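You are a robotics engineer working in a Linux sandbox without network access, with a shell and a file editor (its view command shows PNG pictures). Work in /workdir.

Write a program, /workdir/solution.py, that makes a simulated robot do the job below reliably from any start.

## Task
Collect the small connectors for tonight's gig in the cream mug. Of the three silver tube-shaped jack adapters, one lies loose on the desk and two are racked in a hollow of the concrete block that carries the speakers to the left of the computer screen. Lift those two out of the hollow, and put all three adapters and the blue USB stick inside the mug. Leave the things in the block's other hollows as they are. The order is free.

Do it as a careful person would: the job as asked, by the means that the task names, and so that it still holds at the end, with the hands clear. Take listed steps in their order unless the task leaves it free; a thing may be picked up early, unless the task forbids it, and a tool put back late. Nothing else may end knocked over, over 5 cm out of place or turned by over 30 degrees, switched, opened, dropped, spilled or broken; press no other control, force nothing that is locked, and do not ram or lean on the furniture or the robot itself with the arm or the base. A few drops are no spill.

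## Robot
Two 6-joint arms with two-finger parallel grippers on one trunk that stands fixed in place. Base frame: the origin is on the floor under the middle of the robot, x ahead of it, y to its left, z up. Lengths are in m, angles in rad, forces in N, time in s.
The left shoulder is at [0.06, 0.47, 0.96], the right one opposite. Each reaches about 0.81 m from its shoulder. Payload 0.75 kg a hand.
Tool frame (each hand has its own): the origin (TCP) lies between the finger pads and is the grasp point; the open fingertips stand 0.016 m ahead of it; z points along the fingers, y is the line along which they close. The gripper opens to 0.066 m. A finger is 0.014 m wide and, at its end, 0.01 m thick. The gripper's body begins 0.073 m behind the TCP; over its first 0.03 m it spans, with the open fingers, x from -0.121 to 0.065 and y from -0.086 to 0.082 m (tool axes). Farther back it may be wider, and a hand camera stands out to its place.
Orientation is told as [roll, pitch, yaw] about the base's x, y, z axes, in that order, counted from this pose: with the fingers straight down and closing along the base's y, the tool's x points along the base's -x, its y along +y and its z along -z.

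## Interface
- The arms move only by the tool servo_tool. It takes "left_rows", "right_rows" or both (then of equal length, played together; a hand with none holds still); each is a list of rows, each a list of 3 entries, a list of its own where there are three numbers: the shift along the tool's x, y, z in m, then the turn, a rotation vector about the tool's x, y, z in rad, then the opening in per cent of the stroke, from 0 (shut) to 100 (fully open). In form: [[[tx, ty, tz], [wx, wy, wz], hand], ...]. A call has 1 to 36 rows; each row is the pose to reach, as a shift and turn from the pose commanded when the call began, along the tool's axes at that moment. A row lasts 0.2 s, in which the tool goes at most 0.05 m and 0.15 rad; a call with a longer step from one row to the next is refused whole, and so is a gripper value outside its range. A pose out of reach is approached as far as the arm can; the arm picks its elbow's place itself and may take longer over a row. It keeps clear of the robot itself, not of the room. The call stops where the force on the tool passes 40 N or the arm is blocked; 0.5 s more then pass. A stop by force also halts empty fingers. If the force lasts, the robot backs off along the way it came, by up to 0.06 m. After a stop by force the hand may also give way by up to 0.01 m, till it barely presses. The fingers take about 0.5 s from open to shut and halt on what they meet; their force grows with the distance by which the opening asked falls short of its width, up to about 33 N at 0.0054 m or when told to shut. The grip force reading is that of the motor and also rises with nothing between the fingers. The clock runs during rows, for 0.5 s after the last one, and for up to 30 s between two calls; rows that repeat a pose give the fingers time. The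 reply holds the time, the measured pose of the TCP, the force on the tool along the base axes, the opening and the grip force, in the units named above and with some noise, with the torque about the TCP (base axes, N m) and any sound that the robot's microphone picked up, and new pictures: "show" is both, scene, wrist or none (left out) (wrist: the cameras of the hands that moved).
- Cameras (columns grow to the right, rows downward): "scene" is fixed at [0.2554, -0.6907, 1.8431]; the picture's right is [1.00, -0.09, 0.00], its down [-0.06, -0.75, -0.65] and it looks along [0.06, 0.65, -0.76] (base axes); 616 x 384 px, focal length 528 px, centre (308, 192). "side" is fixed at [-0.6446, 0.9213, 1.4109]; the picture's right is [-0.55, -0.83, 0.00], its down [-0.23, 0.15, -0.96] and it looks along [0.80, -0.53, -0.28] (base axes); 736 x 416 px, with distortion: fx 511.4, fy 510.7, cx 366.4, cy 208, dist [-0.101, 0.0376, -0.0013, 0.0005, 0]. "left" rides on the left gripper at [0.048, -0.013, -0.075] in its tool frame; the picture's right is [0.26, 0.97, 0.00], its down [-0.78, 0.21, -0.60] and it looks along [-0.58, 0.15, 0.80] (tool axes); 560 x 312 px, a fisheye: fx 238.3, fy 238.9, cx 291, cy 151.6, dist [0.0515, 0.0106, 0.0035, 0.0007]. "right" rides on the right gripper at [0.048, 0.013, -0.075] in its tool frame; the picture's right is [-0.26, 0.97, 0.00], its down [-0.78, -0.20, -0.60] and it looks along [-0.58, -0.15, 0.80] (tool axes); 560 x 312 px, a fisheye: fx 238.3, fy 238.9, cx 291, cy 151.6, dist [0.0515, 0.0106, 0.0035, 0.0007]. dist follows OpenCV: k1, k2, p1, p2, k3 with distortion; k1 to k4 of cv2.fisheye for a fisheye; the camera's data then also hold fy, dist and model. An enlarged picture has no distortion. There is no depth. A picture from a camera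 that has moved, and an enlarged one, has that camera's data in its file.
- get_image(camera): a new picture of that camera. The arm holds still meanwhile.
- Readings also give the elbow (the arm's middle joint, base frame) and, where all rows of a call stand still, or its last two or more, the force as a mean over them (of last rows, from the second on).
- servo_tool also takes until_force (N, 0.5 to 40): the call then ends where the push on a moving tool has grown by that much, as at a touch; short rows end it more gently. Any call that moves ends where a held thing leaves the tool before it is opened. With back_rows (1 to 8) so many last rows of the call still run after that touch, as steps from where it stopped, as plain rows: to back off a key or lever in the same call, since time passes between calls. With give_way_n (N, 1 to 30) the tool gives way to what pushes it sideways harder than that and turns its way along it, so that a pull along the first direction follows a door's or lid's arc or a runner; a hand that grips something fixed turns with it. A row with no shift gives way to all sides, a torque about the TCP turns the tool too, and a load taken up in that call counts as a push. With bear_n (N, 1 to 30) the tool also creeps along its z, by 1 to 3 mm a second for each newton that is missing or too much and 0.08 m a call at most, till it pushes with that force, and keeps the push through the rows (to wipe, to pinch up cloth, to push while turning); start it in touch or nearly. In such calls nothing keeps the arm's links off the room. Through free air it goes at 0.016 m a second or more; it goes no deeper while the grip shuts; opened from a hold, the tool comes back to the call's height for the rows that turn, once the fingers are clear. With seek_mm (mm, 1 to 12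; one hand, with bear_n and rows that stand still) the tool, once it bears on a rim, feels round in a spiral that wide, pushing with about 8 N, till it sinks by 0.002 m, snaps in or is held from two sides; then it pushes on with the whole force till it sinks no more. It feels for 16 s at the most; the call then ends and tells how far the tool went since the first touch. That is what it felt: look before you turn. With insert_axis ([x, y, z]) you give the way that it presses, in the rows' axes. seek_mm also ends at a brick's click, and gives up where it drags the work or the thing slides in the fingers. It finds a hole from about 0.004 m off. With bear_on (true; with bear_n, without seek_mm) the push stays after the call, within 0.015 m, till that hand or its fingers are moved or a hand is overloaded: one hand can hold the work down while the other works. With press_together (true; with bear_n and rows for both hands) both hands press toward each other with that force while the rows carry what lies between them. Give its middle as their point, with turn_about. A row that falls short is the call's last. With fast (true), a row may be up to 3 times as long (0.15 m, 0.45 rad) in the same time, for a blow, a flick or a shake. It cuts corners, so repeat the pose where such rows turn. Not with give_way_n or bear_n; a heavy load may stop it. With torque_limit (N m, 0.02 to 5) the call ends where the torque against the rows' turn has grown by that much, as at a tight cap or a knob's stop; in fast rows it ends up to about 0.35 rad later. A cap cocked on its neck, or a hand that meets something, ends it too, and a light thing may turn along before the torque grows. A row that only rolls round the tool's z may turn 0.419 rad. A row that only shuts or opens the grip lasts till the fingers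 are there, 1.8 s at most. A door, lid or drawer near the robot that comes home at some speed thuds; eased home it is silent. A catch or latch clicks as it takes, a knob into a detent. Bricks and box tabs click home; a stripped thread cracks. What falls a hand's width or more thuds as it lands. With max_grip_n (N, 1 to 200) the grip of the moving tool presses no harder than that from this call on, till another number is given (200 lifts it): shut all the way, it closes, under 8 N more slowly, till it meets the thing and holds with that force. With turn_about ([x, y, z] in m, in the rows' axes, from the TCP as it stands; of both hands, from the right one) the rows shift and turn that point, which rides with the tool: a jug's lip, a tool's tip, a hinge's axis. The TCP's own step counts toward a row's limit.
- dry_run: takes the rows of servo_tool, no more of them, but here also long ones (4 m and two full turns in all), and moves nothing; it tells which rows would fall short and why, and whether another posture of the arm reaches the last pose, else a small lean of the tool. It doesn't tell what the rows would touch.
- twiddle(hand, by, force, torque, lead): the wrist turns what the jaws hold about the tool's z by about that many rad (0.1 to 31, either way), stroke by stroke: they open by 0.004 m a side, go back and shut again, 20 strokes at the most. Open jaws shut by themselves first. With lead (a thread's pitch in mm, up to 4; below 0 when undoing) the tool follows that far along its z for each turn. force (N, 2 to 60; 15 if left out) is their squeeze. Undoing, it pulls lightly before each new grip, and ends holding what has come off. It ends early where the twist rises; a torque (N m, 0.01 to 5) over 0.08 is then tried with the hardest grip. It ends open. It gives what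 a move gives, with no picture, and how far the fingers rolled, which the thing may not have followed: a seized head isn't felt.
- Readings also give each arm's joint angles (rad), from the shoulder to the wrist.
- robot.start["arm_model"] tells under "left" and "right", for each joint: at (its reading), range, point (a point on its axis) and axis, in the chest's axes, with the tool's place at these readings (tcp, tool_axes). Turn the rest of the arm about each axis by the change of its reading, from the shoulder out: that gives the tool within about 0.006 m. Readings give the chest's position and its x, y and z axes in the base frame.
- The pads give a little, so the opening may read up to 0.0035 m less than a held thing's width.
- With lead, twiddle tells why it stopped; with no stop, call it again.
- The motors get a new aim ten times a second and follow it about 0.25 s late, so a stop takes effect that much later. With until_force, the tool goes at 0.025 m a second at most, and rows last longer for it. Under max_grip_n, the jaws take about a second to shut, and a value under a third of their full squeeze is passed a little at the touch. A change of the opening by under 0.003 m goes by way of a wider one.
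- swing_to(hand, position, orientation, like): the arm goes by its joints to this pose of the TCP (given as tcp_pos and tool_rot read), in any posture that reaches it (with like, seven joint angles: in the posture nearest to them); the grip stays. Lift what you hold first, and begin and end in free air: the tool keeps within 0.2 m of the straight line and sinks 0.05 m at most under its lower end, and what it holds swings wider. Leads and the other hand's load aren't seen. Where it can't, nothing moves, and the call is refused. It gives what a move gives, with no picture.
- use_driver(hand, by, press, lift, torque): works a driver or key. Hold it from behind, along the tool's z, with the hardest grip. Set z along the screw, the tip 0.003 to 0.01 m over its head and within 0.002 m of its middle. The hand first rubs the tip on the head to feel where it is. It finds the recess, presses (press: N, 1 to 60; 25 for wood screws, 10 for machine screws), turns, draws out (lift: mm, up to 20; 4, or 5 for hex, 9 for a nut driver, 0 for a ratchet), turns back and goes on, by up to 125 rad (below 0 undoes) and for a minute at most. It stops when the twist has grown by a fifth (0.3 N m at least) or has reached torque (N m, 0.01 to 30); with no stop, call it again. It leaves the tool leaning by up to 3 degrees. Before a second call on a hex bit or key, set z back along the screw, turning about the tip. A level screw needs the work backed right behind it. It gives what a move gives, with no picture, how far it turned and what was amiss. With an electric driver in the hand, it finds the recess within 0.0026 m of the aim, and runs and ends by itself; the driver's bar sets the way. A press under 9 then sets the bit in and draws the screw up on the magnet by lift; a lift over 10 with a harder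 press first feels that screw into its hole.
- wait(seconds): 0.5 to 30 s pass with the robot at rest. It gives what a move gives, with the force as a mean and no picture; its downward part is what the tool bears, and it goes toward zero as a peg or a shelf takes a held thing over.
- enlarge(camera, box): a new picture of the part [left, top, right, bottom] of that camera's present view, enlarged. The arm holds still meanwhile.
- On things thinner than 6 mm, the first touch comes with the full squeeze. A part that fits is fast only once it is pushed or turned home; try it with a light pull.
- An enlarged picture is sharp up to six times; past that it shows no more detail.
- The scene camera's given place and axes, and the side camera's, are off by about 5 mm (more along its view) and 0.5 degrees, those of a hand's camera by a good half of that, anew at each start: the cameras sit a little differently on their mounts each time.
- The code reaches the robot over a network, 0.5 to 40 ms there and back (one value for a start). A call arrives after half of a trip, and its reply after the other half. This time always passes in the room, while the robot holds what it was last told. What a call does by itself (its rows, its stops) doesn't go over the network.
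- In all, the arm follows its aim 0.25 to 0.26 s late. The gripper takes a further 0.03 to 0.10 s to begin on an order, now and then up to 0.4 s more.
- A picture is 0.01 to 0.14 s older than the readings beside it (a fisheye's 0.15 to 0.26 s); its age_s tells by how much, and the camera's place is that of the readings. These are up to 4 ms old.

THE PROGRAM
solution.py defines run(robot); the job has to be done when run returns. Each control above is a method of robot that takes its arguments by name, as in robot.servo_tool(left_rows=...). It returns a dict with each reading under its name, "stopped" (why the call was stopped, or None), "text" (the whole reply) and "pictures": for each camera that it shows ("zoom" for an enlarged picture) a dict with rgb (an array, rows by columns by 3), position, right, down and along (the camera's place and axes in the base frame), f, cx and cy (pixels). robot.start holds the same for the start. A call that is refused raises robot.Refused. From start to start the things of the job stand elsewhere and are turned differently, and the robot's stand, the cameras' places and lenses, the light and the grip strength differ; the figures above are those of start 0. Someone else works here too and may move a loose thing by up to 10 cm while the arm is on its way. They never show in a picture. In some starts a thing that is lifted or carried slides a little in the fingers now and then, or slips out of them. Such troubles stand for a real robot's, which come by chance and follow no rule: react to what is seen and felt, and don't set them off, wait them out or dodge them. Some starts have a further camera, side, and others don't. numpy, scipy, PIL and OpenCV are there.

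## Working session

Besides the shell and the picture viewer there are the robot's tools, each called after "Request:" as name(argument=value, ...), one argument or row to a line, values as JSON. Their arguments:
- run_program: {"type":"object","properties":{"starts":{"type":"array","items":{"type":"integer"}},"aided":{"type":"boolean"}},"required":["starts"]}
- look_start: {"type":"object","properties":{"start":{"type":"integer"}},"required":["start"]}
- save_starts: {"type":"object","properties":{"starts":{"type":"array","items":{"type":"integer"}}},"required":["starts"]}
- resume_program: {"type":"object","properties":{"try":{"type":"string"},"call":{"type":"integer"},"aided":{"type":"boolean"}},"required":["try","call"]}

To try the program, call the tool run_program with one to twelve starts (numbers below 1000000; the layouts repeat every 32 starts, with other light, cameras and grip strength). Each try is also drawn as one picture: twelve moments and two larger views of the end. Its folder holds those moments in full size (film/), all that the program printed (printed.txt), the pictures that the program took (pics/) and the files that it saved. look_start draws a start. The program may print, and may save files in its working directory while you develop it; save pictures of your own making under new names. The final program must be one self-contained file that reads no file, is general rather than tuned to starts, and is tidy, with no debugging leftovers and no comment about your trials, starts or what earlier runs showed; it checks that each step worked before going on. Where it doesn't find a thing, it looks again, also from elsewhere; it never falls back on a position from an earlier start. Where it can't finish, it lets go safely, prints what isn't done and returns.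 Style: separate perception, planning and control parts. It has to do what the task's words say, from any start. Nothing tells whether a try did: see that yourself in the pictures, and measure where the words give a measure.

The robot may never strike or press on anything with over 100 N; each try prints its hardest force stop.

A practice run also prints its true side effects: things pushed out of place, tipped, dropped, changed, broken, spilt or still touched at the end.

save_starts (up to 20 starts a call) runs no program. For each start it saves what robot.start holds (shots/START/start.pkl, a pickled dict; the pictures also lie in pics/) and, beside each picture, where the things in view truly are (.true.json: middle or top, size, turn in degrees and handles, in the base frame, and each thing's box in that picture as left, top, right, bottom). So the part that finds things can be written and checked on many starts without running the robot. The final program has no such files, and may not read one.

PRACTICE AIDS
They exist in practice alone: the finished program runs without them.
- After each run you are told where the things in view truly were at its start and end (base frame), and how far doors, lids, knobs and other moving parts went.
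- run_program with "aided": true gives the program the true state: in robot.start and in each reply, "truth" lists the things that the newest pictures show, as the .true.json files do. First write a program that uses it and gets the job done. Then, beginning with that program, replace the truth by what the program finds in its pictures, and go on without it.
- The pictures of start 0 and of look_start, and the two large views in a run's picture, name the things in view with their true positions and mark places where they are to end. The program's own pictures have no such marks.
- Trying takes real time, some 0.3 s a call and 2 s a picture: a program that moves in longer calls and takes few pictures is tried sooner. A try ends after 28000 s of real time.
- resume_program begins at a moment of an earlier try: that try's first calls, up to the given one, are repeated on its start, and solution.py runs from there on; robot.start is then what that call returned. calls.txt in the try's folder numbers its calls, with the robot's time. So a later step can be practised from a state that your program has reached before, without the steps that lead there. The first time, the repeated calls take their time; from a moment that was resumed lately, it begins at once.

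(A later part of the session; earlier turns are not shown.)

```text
truly, at the start (base frame, m): jack adapter middle [0.592, 0.283, 1.0], turned -58.0 degrees; mug middle [0.355, -0.003, 0.847], turned 172.0 degrees; jack adapter middle [0.614, 0.25, 1.0], turned -60.0 degrees; jack adapter middle [0.424, 0.13, 0.806], turned -90.0 degrees; usb stick middle [0.496, 0.07, 0.804], turned -90.0 degrees; ctrl key middle [0.39, -0.289, 0.807], slid to -0.0 (shut 0.0, open 0.002); interface link button middle [0.525, -0.129, 0.836], slid to -0.0 (shut 0.0, open 0.002); interface mute button middle [0.524, -0.165, 0.836], slid to -0.0 (shut 0.0, open 0.002); shift key middle [0.408, -0.299, 0.809], slid to -0.0 (shut 0.0, open 0.002); piano f 2 key middle [0.341, -0.119, 0.73], turned to -0.0 degrees (shut 0.0, open 3.0); piano e 2 key middle [0.342, -0.096, 0.73], turned to -0.0 degrees (shut 0.0, open 3.0); piano g 2 key middle [0.342, -0.143, 0.73], turned to -0.0 degrees (shut 0.0, open 3.0); fn key middle [0.389, -0.313, 0.807], slid to -0.0 (shut 0.0, open 0.002); piano d 2 key middle [0.343, -0.072, 0.731], turned to -0.0 degrees (shut 0.0, open 3.0); caps key middle [0.426, -0.295, 0.81], slid to -0.0 (shut 0.0, open 0.002); piano a 2 key middle [0.342, -0.167, 0.73], turned to -0.0 degrees (shut 0.0, open 3.0)
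truly, at the end (base frame, m): jack adapter middle [0.391, 0.001, 0.816], turned 26.0 degrees; mug middle [0.355, -0.003, 0.847], turned 172.0 degrees; usb stick middle [0.364, -0.006, 0.826], turned 14.0 degrees; recorder new button middle [0.51, 0.296, 0.875], slid to -0.0 (shut 0.0, open 0.002); recorder check button middle [0.514, 0.278, 0.875], slid to -0.0 (shut 0.0, open 0.002); recorder power button middle [0.506, 0.314, 0.875], slid to -0.0 (shut 0.0, open 0.002); recorder play button middle [0.518, 0.26, 0.875], slid to -0.0 (shut 0.0, open 0.002); recorder record button middle [0.522, 0.242, 0.875], slid to -0.0 (shut 0.0, open 0.002); portable recorder middle [0.538, 0.283, 0.848], turned -78.0 degrees; pocket tuner middle [0.661, 0.176, 1.013], turned -59.0 degrees; left key middle [0.383, -0.561, 0.807], slid to -0.0 (shut 0.0, open 0.002); down key middle [0.382, -0.58, 0.807], slid to -0.0 (shut 0.0, open 0.002); ctrl key middle [0.383, -0.529, 0.807], slid to -0.0 (shut 0.0, open 0.002); right key middle [0.382, -0.599, 0.807], slid to -0.0 (shut 0.0, open 0.002); menu key middle [0.384, -0.499, 0.807], slid to -0.0 (shut 0.0, open 0.002); pad 0 key middle [0.381, -0.631, 0.807], slid to -0.0 (shut 0.0, open 0.002)
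truly, parts that move: ctrl key slides from 0 (shut) to 2 (open) mm: -0 at the start, -0 to -0 on the way, -0 at the end; interface link button slides from 0 (shut) to 2 (open) mm: -0 at the start, -0 to -0 on the way, -0 at the end; interface mute button slides from 0 (shut) to 2 (open) mm: -0 at the start, -0 to -0 on the way, -0 at the end; shift key slides from 0 (shut) to 2 (open) mm: -0 at the start, -0 to -0 on the way, -0 at the end; piano f 2 key turns from 0 (shut) to 3 (open) degrees: -0 at the start, -0 to -0 on the way, -0 at the end; piano e 2 key turns from 0 (shut) to 3 (open) degrees: -0 at the start, -0 to -0 on the way, -0 at the end; piano g 2 key turns from 0 (shut) to 3 (open) degrees: -0 at the start, -0 to -0 on the way, -0 at the end; fn key slides from 0 (shut) to 2 (open) mm: -0 at the start, -0 to -0 on the way, -0 at the end
A jack adapter is in the mug.
A jack adapter is in the mug.
A jack adapter is in the mug.
A USB stick is in the mug.
All four connectors are in the mug.
calls 326 pics 97 cpu 96

start 319: the program ran to its end; ended at 407 s after 221 calls; force stops 0; side effects: none; picture: runs/068_start319/film.png
truly, at the start (base frame, m): jack adapter middle [0.642, 0.383, 1.0], turned -58.0 degrees; mug middle [0.409, -0.004, 0.847], turned -67.0 degrees; jack adapter middle [0.664, 0.35, 1.0], turned -60.0 degrees; jack adapter middle [0.474, 0.23, 0.806], turned -90.0 degrees; usb stick middle [0.546, 0.17, 0.804], turned -90.0 degrees; ctrl key middle [0.44, -0.189, 0.807], slid to -0.0 (shut 0.0, open 0.002); fn key middle [0.439, -0.213, 0.807], slid to -0.0 (shut 0.0, open 0.002); shift key middle [0.458, -0.199, 0.809], slid to -0.0 (shut 0.0, open 0.002); alt key middle [0.439, -0.236, 0.807], slid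 to -0.0 (shut 0.0, open 0.002); caps key middle [0.476, -0.195, 0.81], slid to -0.0 (shut 0.0, open 0.002); z key middle [0.457, -0.229, 0.809], slid to -0.0 (shut 0.0, open 0.002); tab key middle [0.494, -0.193, 0.812], slid to -0.0 (shut 0.0, open 0.002); a key middle [0.475, -0.221, 0.81], slid to -0.0 (shut 0.0, open 0.002); x key middle [0.456, -0.248, 0.809], slid to -0.0 (shut 0.0, open 0.002); s key middle [0.475, -0.239, 0.81], slid to -0.0 (shut 0.0, open 0.002); q key middle [0.494, -0.216, 0.812], slid to -0.0 (shut 0.0, open 0.002)
truly, at the end (base frame, m): jack adapter middle [0.416, 0.011, 0.812], turned -6.0 degrees; mug middle [0.409, -0.004, 0.847], turned -67.0 degrees; jack adapter middle [0.399, 0.014, 0.812], turned -2.0 degrees; jack adapter middle [0.412, -0.004, 0.817], turned -67.0 degrees; usb stick middle [0.393, 0.006, 0.823], turned 36.0 degrees; recorder record button middle [0.572, 0.342, 0.875], slid to -0.0 (shut 0.0, open 0.002); recorder play button middle [0.568, 0.36, 0.875], slid to -0.0 (shut 0.0, open 0.002); recorder check button middle [0.564, 0.378, 0.875], slid to -0.0 (shut 0.0, open 0.002); recorder new button middle [0.56, 0.396, 0.875], slid to -0.0 (shut 0.0, open 0.002); recorder power button middle [0.556, 0.414, 0.875], slid to -0.0 (shut 0.0, open 0.002); portable recorder middle [0.588, 0.383, 0.848], turned -78.0 degrees; pocket tuner middle [0.711, 0.276, 1.013], turned -59.0 degrees; piano c 2 key middle [0.392, 0.052, 0.73], turned to -0.0 degrees (shut 0.0, open 3.0); pad dot key middle [0.43, -0.559, 0.807], slid to -0.0 (shut 0.0, open 0.002); enter key middle [0.43, -0.578, 0.807], slid to -0.0 (shut 0.0, open 0.002); piano d 2 key middle [0.393, 0.028, 0.731], turned to -0.0 degrees (shut 0.0, open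 3.0)
truly, parts that move: ctrl key slides from 0 (shut) to 2 (open) mm: -0 at the start, -0 to -0 on the way, -0 at the end; fn key slides from 0 (shut) to 2 (open) mm: -0 at the start, -0 to -0 on the way, -0 at the end; shift key slides from 0 (shut) to 2 (open) mm: -0 at the start, -0 to -0 on the way, -0 at the end; alt key slides from 0 (shut) to 2 (open) mm: -0 at the start, -0 to -0 on the way, -0 at the end; caps key slides from 0 (shut) to 2 (open) mm: -0 at the start, -0 to -0 on the way, -0 at the end; z key slides from 0 (shut) to 2 (open) mm: -0 at the start, -0 to -0 on the way, -0 at the end; tab key slides from 0 (shut) to 2 (open) mm: -0 at the start, -0 to -0 on the way, -0 at the end; a key slides from 0 (shut) to 2 (open) mm: -0 at the start, -0 to -0 on the way, -0 at the end
A jack adapter is in the mug.
A jack adapter is in the mug.
A jack adapter is in the mug.
A USB stick is in the mug.
All four connectors are in the mug.
calls 221 pics 60 cpu 64

start 320: the program ran to its end; ended at 399 s after 222 calls; force stops 0; side effects: none; picture: runs/068_start320/film.png
truly, at the start (base frame, m): jack adapter middle [0.592, 0.283, 1.0], turned -58.0 degrees; mug middle [0.379, -0.068, 0.847], turned -79.0 degrees; jack adapter middle [0.614, 0.25, 1.0], turned -60.0 degrees; jack adapter middle [0.424, 0.13, 0.806], turned -90.0 degrees; usb stick middle [0.496, 0.07, 0.804], turned -90.0 degrees; ctrl key middle [0.39, -0.289, 0.807], slid to -0.0 (shut 0.0, open 0.002); floor lamp switch middle [0.535, 0.93, 0.991], turned to 24.0 degrees (shut 0.0, open 24.0); shift key middle [0.408, -0.299, 0.809], slid to -0.0 (shut 0.0, open 0.002); fn key middle [0.389, -0.313, 0.807], slid to -0.0 (shut 0.0, open 0.002); caps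 key middle [0.426, -0.295, 0.81], slid to -0.0 (shut 0.0, open 0.002); tab key middle [0.444, -0.293, 0.812], slid to -0.0 (shut 0.0, open 0.002); interface mute button middle [0.525, -0.164, 0.836], slid to -0.0 (shut 0.0, open 0.002); tick key middle [0.462, -0.289, 0.814], slid to -0.0 (shut 0.0, open 0.002); interface link button middle [0.525, -0.129, 0.836], slid to -0.0 (shut 0.0, open 0.002); a key middle [0.425, -0.321, 0.81], slid to -0.0 (shut 0.0, open 0.002); interface level dial middle [0.538, -0.231, 0.846], turned to 130.0 degrees (shut 0.0, open 270.0)
truly, at the end (base frame, m): mug middle [0.379, -0.068, 0.847], turned -79.0 degrees; jack adapter middle [0.373, -0.054, 0.813], turned -74.0 degrees; jack adapter middle [0.372, -0.054, 0.82], turned -55.0 degrees; usb stick middle [0.383, -0.036, 0.822], turned -95.0 degrees; recorder new button middle [0.51, 0.296, 0.875], slid to -0.0 (shut 0.0, open 0.002); recorder check button middle [0.514, 0.278, 0.875], slid to -0.0 (shut 0.0, open 0.002); recorder power button middle [0.506, 0.314, 0.875], slid to -0.0 (shut 0.0, open 0.002); recorder play button middle [0.518, 0.26, 0.875], slid to -0.0 (shut 0.0, open 0.002); recorder record button middle [0.522, 0.242, 0.875], slid to -0.0 (shut 0.0, open 0.002); portable recorder middle [0.538, 0.283, 0.848], turned -78.0 degrees; pocket tuner middle [0.661, 0.176, 1.013], turned -59.0 degrees; left key middle [0.383, -0.561, 0.807], slid to -0.0 (shut 0.0, open 0.002); ctrl key middle [0.384, -0.529, 0.807], slid to -0.0 (shut 0.0, open 0.002); down key middle [0.382, -0.58, 0.807], slid to -0.0 (shut 0.0, open 0.002); menu key middle [0.384, -0.499, 0.807], slid to -0.0 (shut 0.0, open 0.002); right key middle [0.382, -0.599, 0.807], slid to -0.0 (shut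 0.0, open 0.002)
truly, parts that move: ctrl key slides from 0 (shut) to 2 (open) mm: -0 at the start, -0 to -0 on the way, -0 at the end; floor lamp switch turns from 0 (shut) to 24 (open) degrees: 24 at the start, 24 to 24 on the way, 24 at the end; shift key slides from 0 (shut) to 2 (open) mm: -0 at the start, -0 to -0 on the way, -0 at the end; fn key slides from 0 (shut) to 2 (open) mm: -0 at the start, -0 to -0 on the way, -0 at the end; caps key slides from 0 (shut) to 2 (open) mm: -0 at the start, -0 to -0 on the way, -0 at the end; tab key slides from 0 (shut) to 2 (open) mm: -0 at the start, -0 to -0 on the way, -0 at the end; interface mute button slides from 0 (shut) to 2 (open) mm: -0 at the start, -0 to -0 on the way, -0 at the end; tick key slides from 0 (shut) to 2 (open) mm: -0 at the start, -0 to -0 on the way, -0 at the end
A jack adapter is in the mug.
A jack adapter is in the mug.
A jack adapter is in the mug.
A USB stick is in the mug.
All four connectors are in the mug.
calls 222 pics 57 cpu 62

start 322: the program ran to its end; ended at 370 s after 190 calls; force stops 0; side effects: none; picture: runs/068_start322/film.png
truly, at the start (base frame, m): jack adapter middle [0.642, 0.333, 1.0], turned -58.0 degrees; mug middle [0.426, 0.073, 0.847], turned 24.0 degrees; jack adapter middle [0.664, 0.3, 1.0], turned -60.0 degrees; jack adapter middle [0.474, 0.18, 0.806], turned -90.0 degrees; usb stick middle [0.546, 0.12, 0.804], turned -90.0 degrees; ctrl key middle [0.44, -0.239, 0.807], slid to -0.0 (shut 0.0, open 0.002); fn key middle [0.439, -0.263, 0.807], slid to -0.0 (shut 0.0, open 0.002); shift key middle [0.458, -0.249, 0.809], slid to -0.0 (shut 0.0, open 0.002); piano g 2 key middle [0.392, -0.093, 0.73], turned to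 -0.0 degrees (shut 0.0, open 3.0); piano f 2 key middle [0.391, -0.069, 0.73], turned to -0.0 degrees (shut 0.0, open 3.0); piano a 2 key middle [0.392, -0.117, 0.73], turned to -0.0 degrees (shut 0.0, open 3.0); piano e 2 key middle [0.392, -0.047, 0.73], turned to -0.0 degrees (shut 0.0, open 3.0); piano b 2 key middle [0.391, -0.141, 0.73], turned to -0.0 degrees (shut 0.0, open 3.0); caps key middle [0.476, -0.245, 0.81], slid to -0.0 (shut 0.0, open 0.002); piano d 2 key middle [0.393, -0.022, 0.731], turned to -0.0 degrees (shut 0.0, open 3.0); alt key middle [0.439, -0.286, 0.807], slid to -0.0 (shut 0.0, open 0.002)
truly, at the end (base frame, m): jack adapter middle [0.42, 0.06, 0.813], turned -52.0 degrees; mug middle [0.426, 0.073, 0.847], turned 24.0 degrees; jack adapter middle [0.416, 0.072, 0.812], turned -65.0 degrees; jack adapter middle [0.421, 0.081, 0.816], turned 71.0 degrees; usb stick middle [0.411, 0.07, 0.823], turned -128.0 degrees; recorder play button middle [0.568, 0.31, 0.875], slid to -0.0 (shut 0.0, open 0.002); recorder record button middle [0.572, 0.292, 0.875], slid to -0.0 (shut 0.0, open 0.002); recorder check button middle [0.564, 0.328, 0.875], slid to -0.0 (shut 0.0, open 0.002); recorder new button middle [0.56, 0.346, 0.875], slid to -0.0 (shut 0.0, open 0.002); recorder power button middle [0.556, 0.364, 0.875], slid to -0.0 (shut 0.0, open 0.002); portable recorder middle [0.588, 0.333, 0.848], turned -78.0 degrees; pocket tuner middle [0.711, 0.226, 1.013], turned -59.0 degrees; right key middle [0.432, -0.549, 0.807], slid to -0.0 (shut 0.0, open 0.002); pad 0 key middle [0.431, -0.581, 0.807], slid to -0.0 (shut 0.0, open 0.002); down key middle [0.432, -0.53, 0.807], slid to -0.0 (shut 0.0, open 0.002); left key middle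 [0.433, -0.511, 0.807], slid to -0.0 (shut 0.0, open 0.002)
truly, parts that move: ctrl key slides from 0 (shut) to 2 (open) mm: -0 at the start, -0 to -0 on the way, -0 at the end; fn key slides from 0 (shut) to 2 (open) mm: -0 at the start, -0 to -0 on the way, -0 at the end; shift key slides from 0 (shut) to 2 (open) mm: -0 at the start, -0 to -0 on the way, -0 at the end; piano g 2 key turns from 0 (shut) to 3 (open) degrees: -0 at the start, -0 to -0 on the way, -0 at the end; piano f 2 key turns from 0 (shut) to 3 (open) degrees: -0 at the start, -0 to -0 on the way, -0 at the end; piano a 2 key turns from 0 (shut) to 3 (open) degrees: -0 at the start, -0 to -0 on the way, -0 at the end; piano e 2 key turns from 0 (shut) to 3 (open) degrees: -0 at the start, -0 to -0 on the way, -0 at the end; piano b 2 key turns from 0 (shut) to 3 (open) degrees: -0 at the start, -0 to -0 on the way, -0 at the end
A jack adapter is in the mug.
A jack adapter is in the mug.
A jack adapter is in the mug.
A USB stick is in the mug.
All four connectors are in the mug.
calls 190 pics 53 cpu 68

start 323: the program ran to its end; ended at 404 s after 223 calls; force stops 0; side effects: none; picture: runs/068_start323/film.png
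truly, at the start (base frame, m): jack adapter middle [0.642, 0.283, 1.0], turned -58.0 degrees; mug middle [0.461, -0.057, 0.847], turned 33.0 degrees; jack adapter middle [0.664, 0.25, 1.0], turned -60.0 degrees; jack adapter middle [0.474, 0.13, 0.806], turned -90.0 degrees; usb stick middle [0.546, 0.07, 0.804], turned -90.0 degrees; ctrl key middle [0.44, -0.289, 0.807], slid to -0.0 (shut 0.0, open 0.002); fn key middle [0.439, -0.313, 0.807], slid to -0.0 (shut 0.0, open 0.002); shift key middle [0.458, -0.299, 0.809], slid to -0.0 (shut 0.0, open 0.002); caps key middle [0.476, -0.295, 0.81], slid to -0.0 (shut 0.0, open 0.002); floor lamp switch middle [0.585, 0.93, 0.991], turned to 24.0 degrees (shut 0.0, open 24.0); tab key middle [0.494, -0.293, 0.812], slid to -0.0 (shut 0.0, open 0.002); a key middle [0.475, -0.321, 0.81], slid to -0.0 (shut 0.0, open 0.002); tick key middle [0.512, -0.289, 0.814], slid to -0.0 (shut 0.0, open 0.002); piano a 2 key middle [0.392, -0.167, 0.73], turned to -0.0 degrees (shut 0.0, open 3.0); q key middle [0.494, -0.316, 0.812], slid to -0.0 (shut 0.0, open 0.002); piano g 2 key middle [0.392, -0.142, 0.73], turned to -0.0 degrees (shut 0.0, open 3.0)
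truly, at the end (base frame, m): jack adapter middle [0.446, -0.065, 0.812], turned 40.0 degrees; mug middle [0.461, -0.057, 0.847], turned 33.0 degrees; jack adapter middle [0.439, -0.078, 0.813], turned -144.0 degrees; jack adapter middle [0.456, -0.055, 0.813], turned -143.0 degrees; usb stick middle [0.445, -0.08, 0.838], turned 35.0 degrees; recorder power button middle [0.556, 0.314, 0.875], slid to -0.0 (shut 0.0, open 0.002); recorder new button middle [0.56, 0.296, 0.875], slid to -0.0 (shut 0.0, open 0.002); recorder check button middle [0.564, 0.278, 0.875], slid to -0.0 (shut 0.0, open 0.002); recorder play button middle [0.568, 0.26, 0.875], slid to -0.0 (shut 0.0, open 0.002); recorder record button middle [0.572, 0.242, 0.875], slid to -0.0 (shut 0.0, open 0.002); portable recorder middle [0.588, 0.283, 0.848], turned -78.0 degrees; pocket tuner middle [0.711, 0.176, 1.013], turned -59.0 degrees; left key middle [0.433, -0.561, 0.807], slid to -0.0 (shut 0.0, open 0.002); down key middle [0.432, -0.58, 0.807], slid to -0.0 (shut 0.0, open 0.002); ctrl key middle [0.434, -0.529, 0.807], slid to -0.0 (shut 0.0, open 0.002); right key middle [0.432, -0.599, 0.807], slid to -0.0 (shut 0.0, open 0.002)
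truly, parts that move: ctrl key slides from 0 (shut) to 2 (open) mm: -0 at the start, -0 to -0 on the way, -0 at the end; fn key slides from 0 (shut) to 2 (open) mm: -0 at the start, -0 to -0 on the way, -0 at the end; shift key slides from 0 (shut) to 2 (open) mm: -0 at the start, -0 to -0 on the way, -0 at the end; caps key slides from 0 (shut) to 2 (open) mm: -0 at the start, -0 to -0 on the way, -0 at the end; floor lamp switch turns from 0 (shut) to 24 (open) degrees: 24 at the start, 24 to 24 on the way, 24 at the end; tab key slides from 0 (shut) to 2 (open) mm: -0 at the start, -0 to -0 on the way, -0 at the end; a key slides from 0 (shut) to 2 (open) mm: -0 at the start, -0 to -0 on the way, -0 at the end; tick key slides from 0 (shut) to 2 (open) mm: -0 at the start, -0 to -0 on the way, -0 at the end
A jack adapter is in the mug.
A jack adapter is in the mug.
A jack adapter is in the mug.
A USB stick is in the mug.
All four connectors are in the mug.
calls 223 pics 58 cpu 63

start 325: the program ran to its end; ended at 392 s after 213 calls; force stops 0; side effects: none; picture: runs/068_start325/film.png
truly, at the start (base frame, m): jack adapter middle [0.592, 0.333, 1.0], turned -58.0 degrees; mug middle [0.397, -0.054, 0.847], turned -154.0 degrees; jack adapter middle [0.614, 0.3, 1.0], turned -60.0 degrees; jack adapter middle [0.424, 0.18, 0.806], turned -90.0 degrees; usb stick middle [0.496, 0.12, 0.804], turned -90.0 degrees; floor lamp switch middle [0.535, 0.98, 0.991], turned to 24.0 degrees (shut 0.0, open 24.0); ctrl key middle [0.39, -0.239, 0.807], slid to -0.0 (shut 0.0, open 0.002); fn key middle [0.389, -0.263, 0.807], slid to -0.0 (shut 0.0, open 0.002); shift key middle [0.408, -0.249, 0.809], slid to -0.0 (shut 0.0, open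 0.002); caps key middle [0.426, -0.245, 0.81], slid to -0.0 (shut 0.0, open 0.002); alt key middle [0.389, -0.286, 0.807], slid to -0.0 (shut 0.0, open 0.002); tab key middle [0.444, -0.243, 0.812], slid to -0.0 (shut 0.0, open 0.002); z key middle [0.407, -0.279, 0.809], slid to -0.0 (shut 0.0, open 0.002); a key middle [0.425, -0.271, 0.81], slid to -0.0 (shut 0.0, open 0.002); tick key middle [0.462, -0.239, 0.814], slid to -0.0 (shut 0.0, open 0.002); interface mute button middle [0.525, -0.114, 0.836], slid to -0.0 (shut 0.0, open 0.002)
truly, at the end (base frame, m): jack adapter middle [0.409, -0.047, 0.812], turned 27.0 degrees; mug middle [0.397, -0.054, 0.847], turned -154.0 degrees; jack adapter middle [0.426, -0.045, 0.813], turned -152.0 degrees; jack adapter middle [0.404, -0.048, 0.818], turned 109.0 degrees; usb stick middle [0.408, -0.06, 0.823], turned 62.0 degrees; recorder record button middle [0.522, 0.292, 0.875], slid to -0.0 (shut 0.0, open 0.002); recorder play button middle [0.518, 0.31, 0.875], slid to -0.0 (shut 0.0, open 0.002); recorder check button middle [0.514, 0.328, 0.875], slid to -0.0 (shut 0.0, open 0.002); recorder new button middle [0.51, 0.346, 0.875], slid to -0.0 (shut 0.0, open 0.002); recorder power button middle [0.506, 0.364, 0.875], slid to -0.0 (shut 0.0, open 0.002); portable recorder middle [0.538, 0.333, 0.848], turned -78.0 degrees; pocket tuner middle [0.661, 0.226, 1.013], turned -59.0 degrees; right key middle [0.382, -0.549, 0.807], slid to -0.0 (shut 0.0, open 0.002); pad 0 key middle [0.381, -0.581, 0.807], slid to -0.0 (shut 0.0, open 0.002); down key middle [0.382, -0.53, 0.807], slid to -0.0 (shut 0.0, open 0.002); left key middle [0.383, -0.511, 0.807], slid to -0.0 (shut 0.0, open 0.002)
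truly, parts that move: floor lamp switch turns from 0 (shut) to 24 (open) degrees: 24 at the start, 24 to 24 on the way, 24 at the end; ctrl key slides from 0 (shut) to 2 (open) mm: -0 at the start, -0 to -0 on the way, -0 at the end; fn key slides from 0 (shut) to 2 (open) mm: -0 at the start, -0 to -0 on the way, -0 at the end; shift key slides from 0 (shut) to 2 (open) mm: -0 at the start, -0 to -0 on the way, -0 at the end; caps key slides from 0 (shut) to 2 (open) mm: -0 at the start, -0 to -0 on the way, -0 at the end; alt key slides from 0 (shut) to 2 (open) mm: -0 at the start, -0 to -0 on the way, -0 at the end; tab key slides from 0 (shut) to 2 (open) mm: -0 at the start, -0 to -0 on the way, -0 at the end; z key slides from 0 (shut) to 2 (open) mm: -0 at the start, -0 to -0 on the way, -0 at the end
A jack adapter is in the mug.
A jack adapter is in the mug.
A jack adapter is in the mug.
A USB stick is in the mug.
All four connectors are in the mug.
calls 213 pics 56 cpu 61

start 326: the program ran to its end; ended at 398 s after 218 calls; force stops 0; side effects: none; picture: runs/068_start326/film.png
truly, at the start (base frame, m): jack adapter middle [0.692, 0.283, 1.0], turned -58.0 degrees; mug middle [0.488, -0.03, 0.847], turned 132.0 degrees; jack adapter middle [0.714, 0.25, 1.0], turned -60.0 degrees; jack adapter middle [0.524, 0.13, 0.806], turned -90.0 degrees; usb stick middle [0.596, 0.07, 0.804], turned -90.0 degrees; ctrl key middle [0.49, -0.289, 0.807], slid to -0.0 (shut 0.0, open 0.002); piano f 2 key middle [0.441, -0.119, 0.73], turned to -0.0 degrees (shut 0.0, open 3.0); piano e 2 key middle [0.442, -0.096, 0.73], turned to -0.0 degrees (shut 0.0, open 3.0); piano g 2 key middle [0.442, -0.142, 0.73], turned to -0.0 degrees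 (shut 0.0, open 3.0); piano d 2 key middle [0.443, -0.072, 0.731], turned to -0.0 degrees (shut 0.0, open 3.0); piano a 2 key middle [0.442, -0.167, 0.73], turned to -0.0 degrees (shut 0.0, open 3.0); piano c 2 key middle [0.442, -0.048, 0.73], turned to -0.0 degrees (shut 0.0, open 3.0); piano b 2 key middle [0.441, -0.19, 0.73], turned to -0.0 degrees (shut 0.0, open 3.0); fn key middle [0.489, -0.313, 0.807], slid to -0.0 (shut 0.0, open 0.002); shift key middle [0.508, -0.299, 0.809], slid to -0.0 (shut 0.0, open 0.002); piano c 3 key middle [0.442, -0.213, 0.73], turned to -0.0 degrees (shut 0.0, open 3.0)
truly, at the end (base frame, m): jack adapter middle [0.505, -0.035, 0.812], turned 69.0 degrees; mug middle [0.488, -0.03, 0.847], turned 132.0 degrees; usb stick middle [0.495, -0.049, 0.823], turned 30.0 degrees; recorder power button middle [0.606, 0.314, 0.875], slid to -0.0 (shut 0.0, open 0.002); recorder new button middle [0.61, 0.296, 0.875], slid to -0.0 (shut 0.0, open 0.002); recorder check button middle [0.614, 0.278, 0.875], slid to -0.0 (shut 0.0, open 0.002); recorder play button middle [0.618, 0.26, 0.875], slid to -0.0 (shut 0.0, open 0.002); recorder record button middle [0.622, 0.242, 0.875], slid to -0.0 (shut 0.0, open 0.002); portable recorder middle [0.638, 0.283, 0.848], turned -78.0 degrees; pocket tuner middle [0.761, 0.176, 1.013], turned -59.0 degrees; left key middle [0.483, -0.561, 0.807], slid to -0.0 (shut 0.0, open 0.002); down key middle [0.482, -0.58, 0.807], slid to -0.0 (shut 0.0, open 0.002); ctrl key middle [0.484, -0.529, 0.807], slid to -0.0 (shut 0.0, open 0.002); right key middle [0.482, -0.599, 0.807], slid to -0.0 (shut 0.0, open 0.002)
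truly, parts that move: ctrl key slides from 0 (shut) to 2 (open) mm: -0 at the start, -0 to -0 on the way, -0 at the end; piano f 2 key turns from 0 (shut) to 3 (open) degrees: -0 at the start, -0 to -0 on the way, -0 at the end; piano e 2 key turns from 0 (shut) to 3 (open) degrees: -0 at the start, -0 to -0 on the way, -0 at the end; piano g 2 key turns from 0 (shut) to 3 (open) degrees: -0 at the start, -0 to -0 on the way, -0 at the end; piano d 2 key turns from 0 (shut) to 3 (open) degrees: -0 at the start, -0 to -0 on the way, -0 at the end; piano a 2 key turns from 0 (shut) to 3 (open) degrees: -0 at the start, -0 to -0 on the way, -0 at the end; piano c 2 key turns from 0 (shut) to 3 (open) degrees: -0 at the start, -0 to -0 on the way, -0 at the end; piano b 2 key turns from 0 (shut) to 3 (open) degrees: -0 at the start, -0 to -0 on the way, -0 at the end
A jack adapter is in the mug.
A jack adapter is in the mug.
A jack adapter is in the mug.
A USB stick is in the mug.
All four connectors are in the mug.
calls 218 pics 59 cpu 63

start 327: the program ran to its end; ended at 845 s after 474 calls; force stops 0; side effects: none; picture: runs/068_start327/film.png
truly, at the start (base frame, m): jack adapter middle [0.642, 0.283, 1.0], turned -58.0 degrees; mug middle [0.4, -0.062, 0.847], turned 56.0 degrees; jack adapter middle [0.664, 0.25, 1.0], turned -60.0 degrees; jack adapter middle [0.474, 0.13, 0.806], turned -90.0 degrees; usb stick middle [0.546, 0.07, 0.804], turned -90.0 degrees; ctrl key middle [0.44, -0.289, 0.807], slid to -0.0 (shut 0.0, open 0.002); fn key middle [0.439, -0.313, 0.807], slid to -0.0 (shut 0.0, open 0.002); shift key middle [0.458, -0.299, 0.809], slid to -0.0 (shut 0.0, open 0.002); caps key middle [0.476, -0.295,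 0.81], slid to -0.0 (shut 0.0, open 0.002); alt key middle [0.439, -0.336, 0.807], slid to -0.0 (shut 0.0, open 0.002); z key middle [0.457, -0.329, 0.809], slid to -0.0 (shut 0.0, open 0.002); tab key middle [0.494, -0.293, 0.812], slid to -0.0 (shut 0.0, open 0.002); a key middle [0.475, -0.321, 0.81], slid to -0.0 (shut 0.0, open 0.002); x key middle [0.456, -0.348, 0.809], slid to -0.0 (shut 0.0, open 0.002); q key middle [0.494, -0.316, 0.812], slid to -0.0 (shut 0.0, open 0.002); s key middle [0.475, -0.339, 0.81], slid to -0.0 (shut 0.0, open 0.002)
truly, at the end (base frame, m): jack adapter middle [0.39, -0.072, 0.812], turned 25.0 degrees; mug middle [0.4, -0.062, 0.847], turned 56.0 degrees; jack adapter middle [0.404, -0.077, 0.813], turned -162.0 degrees; jack adapter middle [0.388, -0.102, 0.831], turned -39.0 degrees; usb stick middle [0.385, -0.083, 0.816], turned 69.0 degrees; recorder new button middle [0.56, 0.296, 0.875], slid to -0.0 (shut 0.0, open 0.002); recorder check button middle [0.564, 0.278, 0.875], slid to -0.0 (shut 0.0, open 0.002); recorder power button middle [0.556, 0.314, 0.875], slid to -0.0 (shut 0.0, open 0.002); recorder play button middle [0.568, 0.26, 0.875], slid to -0.0 (shut 0.0, open 0.002); recorder record button middle [0.572, 0.242, 0.875], slid to -0.0 (shut 0.0, open 0.002); portable recorder middle [0.588, 0.283, 0.848], turned -78.0 degrees; pocket tuner middle [0.711, 0.176, 1.013], turned -59.0 degrees; left key middle [0.433, -0.561, 0.807], slid to -0.0 (shut 0.0, open 0.002); down key middle [0.432, -0.58, 0.807], slid to -0.0 (shut 0.0, open 0.002); ctrl key middle [0.434, -0.529, 0.807], slid to -0.0 (shut 0.0, open 0.002); right key middle [0.432, -0.599, 0.807], slid to -0.0 (shut 0.0, open 0.002)
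truly, parts that move: ctrl key slides from 0 (shut) to 2 (open) mm: -0 at the start, -0 to -0 on the way, -0 at the end; fn key slides from 0 (shut) to 2 (open) mm: -0 at the start, -0 to -0 on the way, -0 at the end; shift key slides from 0 (shut) to 2 (open) mm: -0 at the start, -0 to -0 on the way, -0 at the end; caps key slides from 0 (shut) to 2 (open) mm: -0 at the start, -0 to -0 on the way, -0 at the end; alt key slides from 0 (shut) to 2 (open) mm: -0 at the start, -0 to -0 on the way, -0 at the end; z key slides from 0 (shut) to 2 (open) mm: -0 at the start, -0 to -0 on the way, -0 at the end; tab key slides from 0 (shut) to 2 (open) mm: -0 at the start, -0 to -0 on the way, -0 at the end; a key slides from 0 (shut) to 2 (open) mm: -0 at the start, -0 to -0 on the way, -0 at the end
A jack adapter is in the mug.
A jack adapter is in the mug.
A jack adapter is in the mug.
A USB stick is in the mug.
All four connectors are in the mug.
calls 474 pics 126 cpu 107

start 328: the program ran to its end; ended at 450 s after 243 calls; force stops 0; side effects: none; picture: runs/068_start328/film.png
truly, at the start (base frame, m): jack adapter middle [0.592, 0.233, 1.0], turned -58.0 degrees; mug middle [0.343, 0.056, 0.847], turned 88.0 degrees; jack adapter middle [0.614, 0.2, 1.0], turned -60.0 degrees; jack adapter middle [0.424, 0.08, 0.806], turned -90.0 degrees; usb stick middle [0.496, 0.02, 0.804], turned -90.0 degrees; space bar middle [0.387, -0.456, 0.807], slid to -0.0 (shut 0.0, open 0.002); n key middle [0.404, -0.472, 0.809], slid to -0.0 (shut 0.0, open 0.002); b key middle [0.405, -0.454, 0.809], slid to -0.0 (shut 0.0, open 0.002); m key middle [0.404, -0.491, 0.809], slid to -0.0 (shut 0.0, open 0.002); alt key middle [0.385, -0.525,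 0.807], slid to -0.0 (shut 0.0, open 0.002); recorder power button middle [0.506, 0.264, 0.875], slid to -0.0 (shut 0.0, open 0.002); v key middle [0.405, -0.435, 0.809], slid to -0.0 (shut 0.0, open 0.002); comma key middle [0.404, -0.51, 0.809], slid to -0.0 (shut 0.0, open 0.002); recorder new button middle [0.51, 0.246, 0.875], slid to -0.0 (shut 0.0, open 0.002); c key middle [0.406, -0.417, 0.809], slid to -0.0 (shut 0.0, open 0.002); h key middle [0.423, -0.464, 0.81], slid to -0.0 (shut 0.0, open 0.002)
truly, at the end (base frame, m): jack adapter middle [0.344, 0.059, 0.813], turned 88.0 degrees; mug middle [0.346, 0.059, 0.847], turned 82.0 degrees; jack adapter middle [0.354, 0.039, 0.813], turned -57.0 degrees; jack adapter middle [0.348, 0.049, 0.813], turned -74.0 degrees; usb stick middle [0.32, 0.035, 0.833], turned -39.0 degrees; recorder power button middle [0.506, 0.264, 0.875], slid to -0.0 (shut 0.0, open 0.002); recorder new button middle [0.51, 0.246, 0.875], slid to -0.0 (shut 0.0, open 0.002); recorder check button middle [0.514, 0.228, 0.875], slid to -0.0 (shut 0.0, open 0.002); recorder play button middle [0.518, 0.21, 0.875], slid to -0.0 (shut 0.0, open 0.002); recorder record button middle [0.522, 0.192, 0.875], slid to -0.0 (shut 0.0, open 0.002); portable recorder middle [0.538, 0.233, 0.848], turned -78.0 degrees; pocket tuner middle [0.661, 0.126, 1.013], turned -59.0 degrees; menu key middle [0.384, -0.549, 0.807], slid to -0.0 (shut 0.0, open 0.002); ctrl key middle [0.384, -0.579, 0.807], slid to -0.0 (shut 0.0, open 0.002); alt key middle [0.385, -0.525, 0.807], slid to -0.0 (shut 0.0, open 0.002); left key middle [0.383, -0.611, 0.807], slid to -0.0 (shut 0.0, open 0.002)
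truly, parts that move: space bar slides from 0 (shut) to 2 (open) mm: -0 at the start, -0 to -0 on the way, -0 at the end; n key slides from 0 (shut) to 2 (open) mm: -0 at the start, -0 to -0 on the way, -0 at the end; b key slides from 0 (shut) to 2 (open) mm: -0 at the start, -0 to -0 on the way, -0 at the end; m key slides from 0 (shut) to 2 (open) mm: -0 at the start, -0 to -0 on the way, -0 at the end; alt key slides from 0 (shut) to 2 (open) mm: -0 at the start, -0 to -0 on the way, -0 at the end; recorder power button slides from 0 (shut) to 2 (open) mm: -0 at the start, -0 to -0 on the way, -0 at the end; v key slides from 0 (shut) to 2 (open) mm: -0 at the start, -0 to -0 on the way, -0 at the end; comma key slides from 0 (shut) to 2 (open) mm: -0 at the start, -0 to -0 on the way, -0 at the end
A jack adapter is in the mug.
A jack adapter is in the mug.
A jack adapter is in the mug.
A USB stick is in the mug.
All four connectors are in the mug.
calls 243 pics 63 cpu 85
```

```bash
cd /workdir && wc -l src/*.py && cat mk.sh && ls
```

```text
   326 src/10_geometry.py
   172 src/20_camera.py
   113 src/25_block.py
   196 src/30_desk.py
    82 src/35_shim.py
   473 src/40_planning.py
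   210 src/50_control.py
   592 src/60_job.py
  2164 total
#!/bin/sh
# mk.sh [dev files...]: build solution.py
cd /workdir; cat src/*.py "$@" > solution.py; python3 -c "import solution" && rm -rf __pycache__
dev
mk.sh
mont.py
pics
runs
shots
solution.py
src
start0
summ.py
tmp
```

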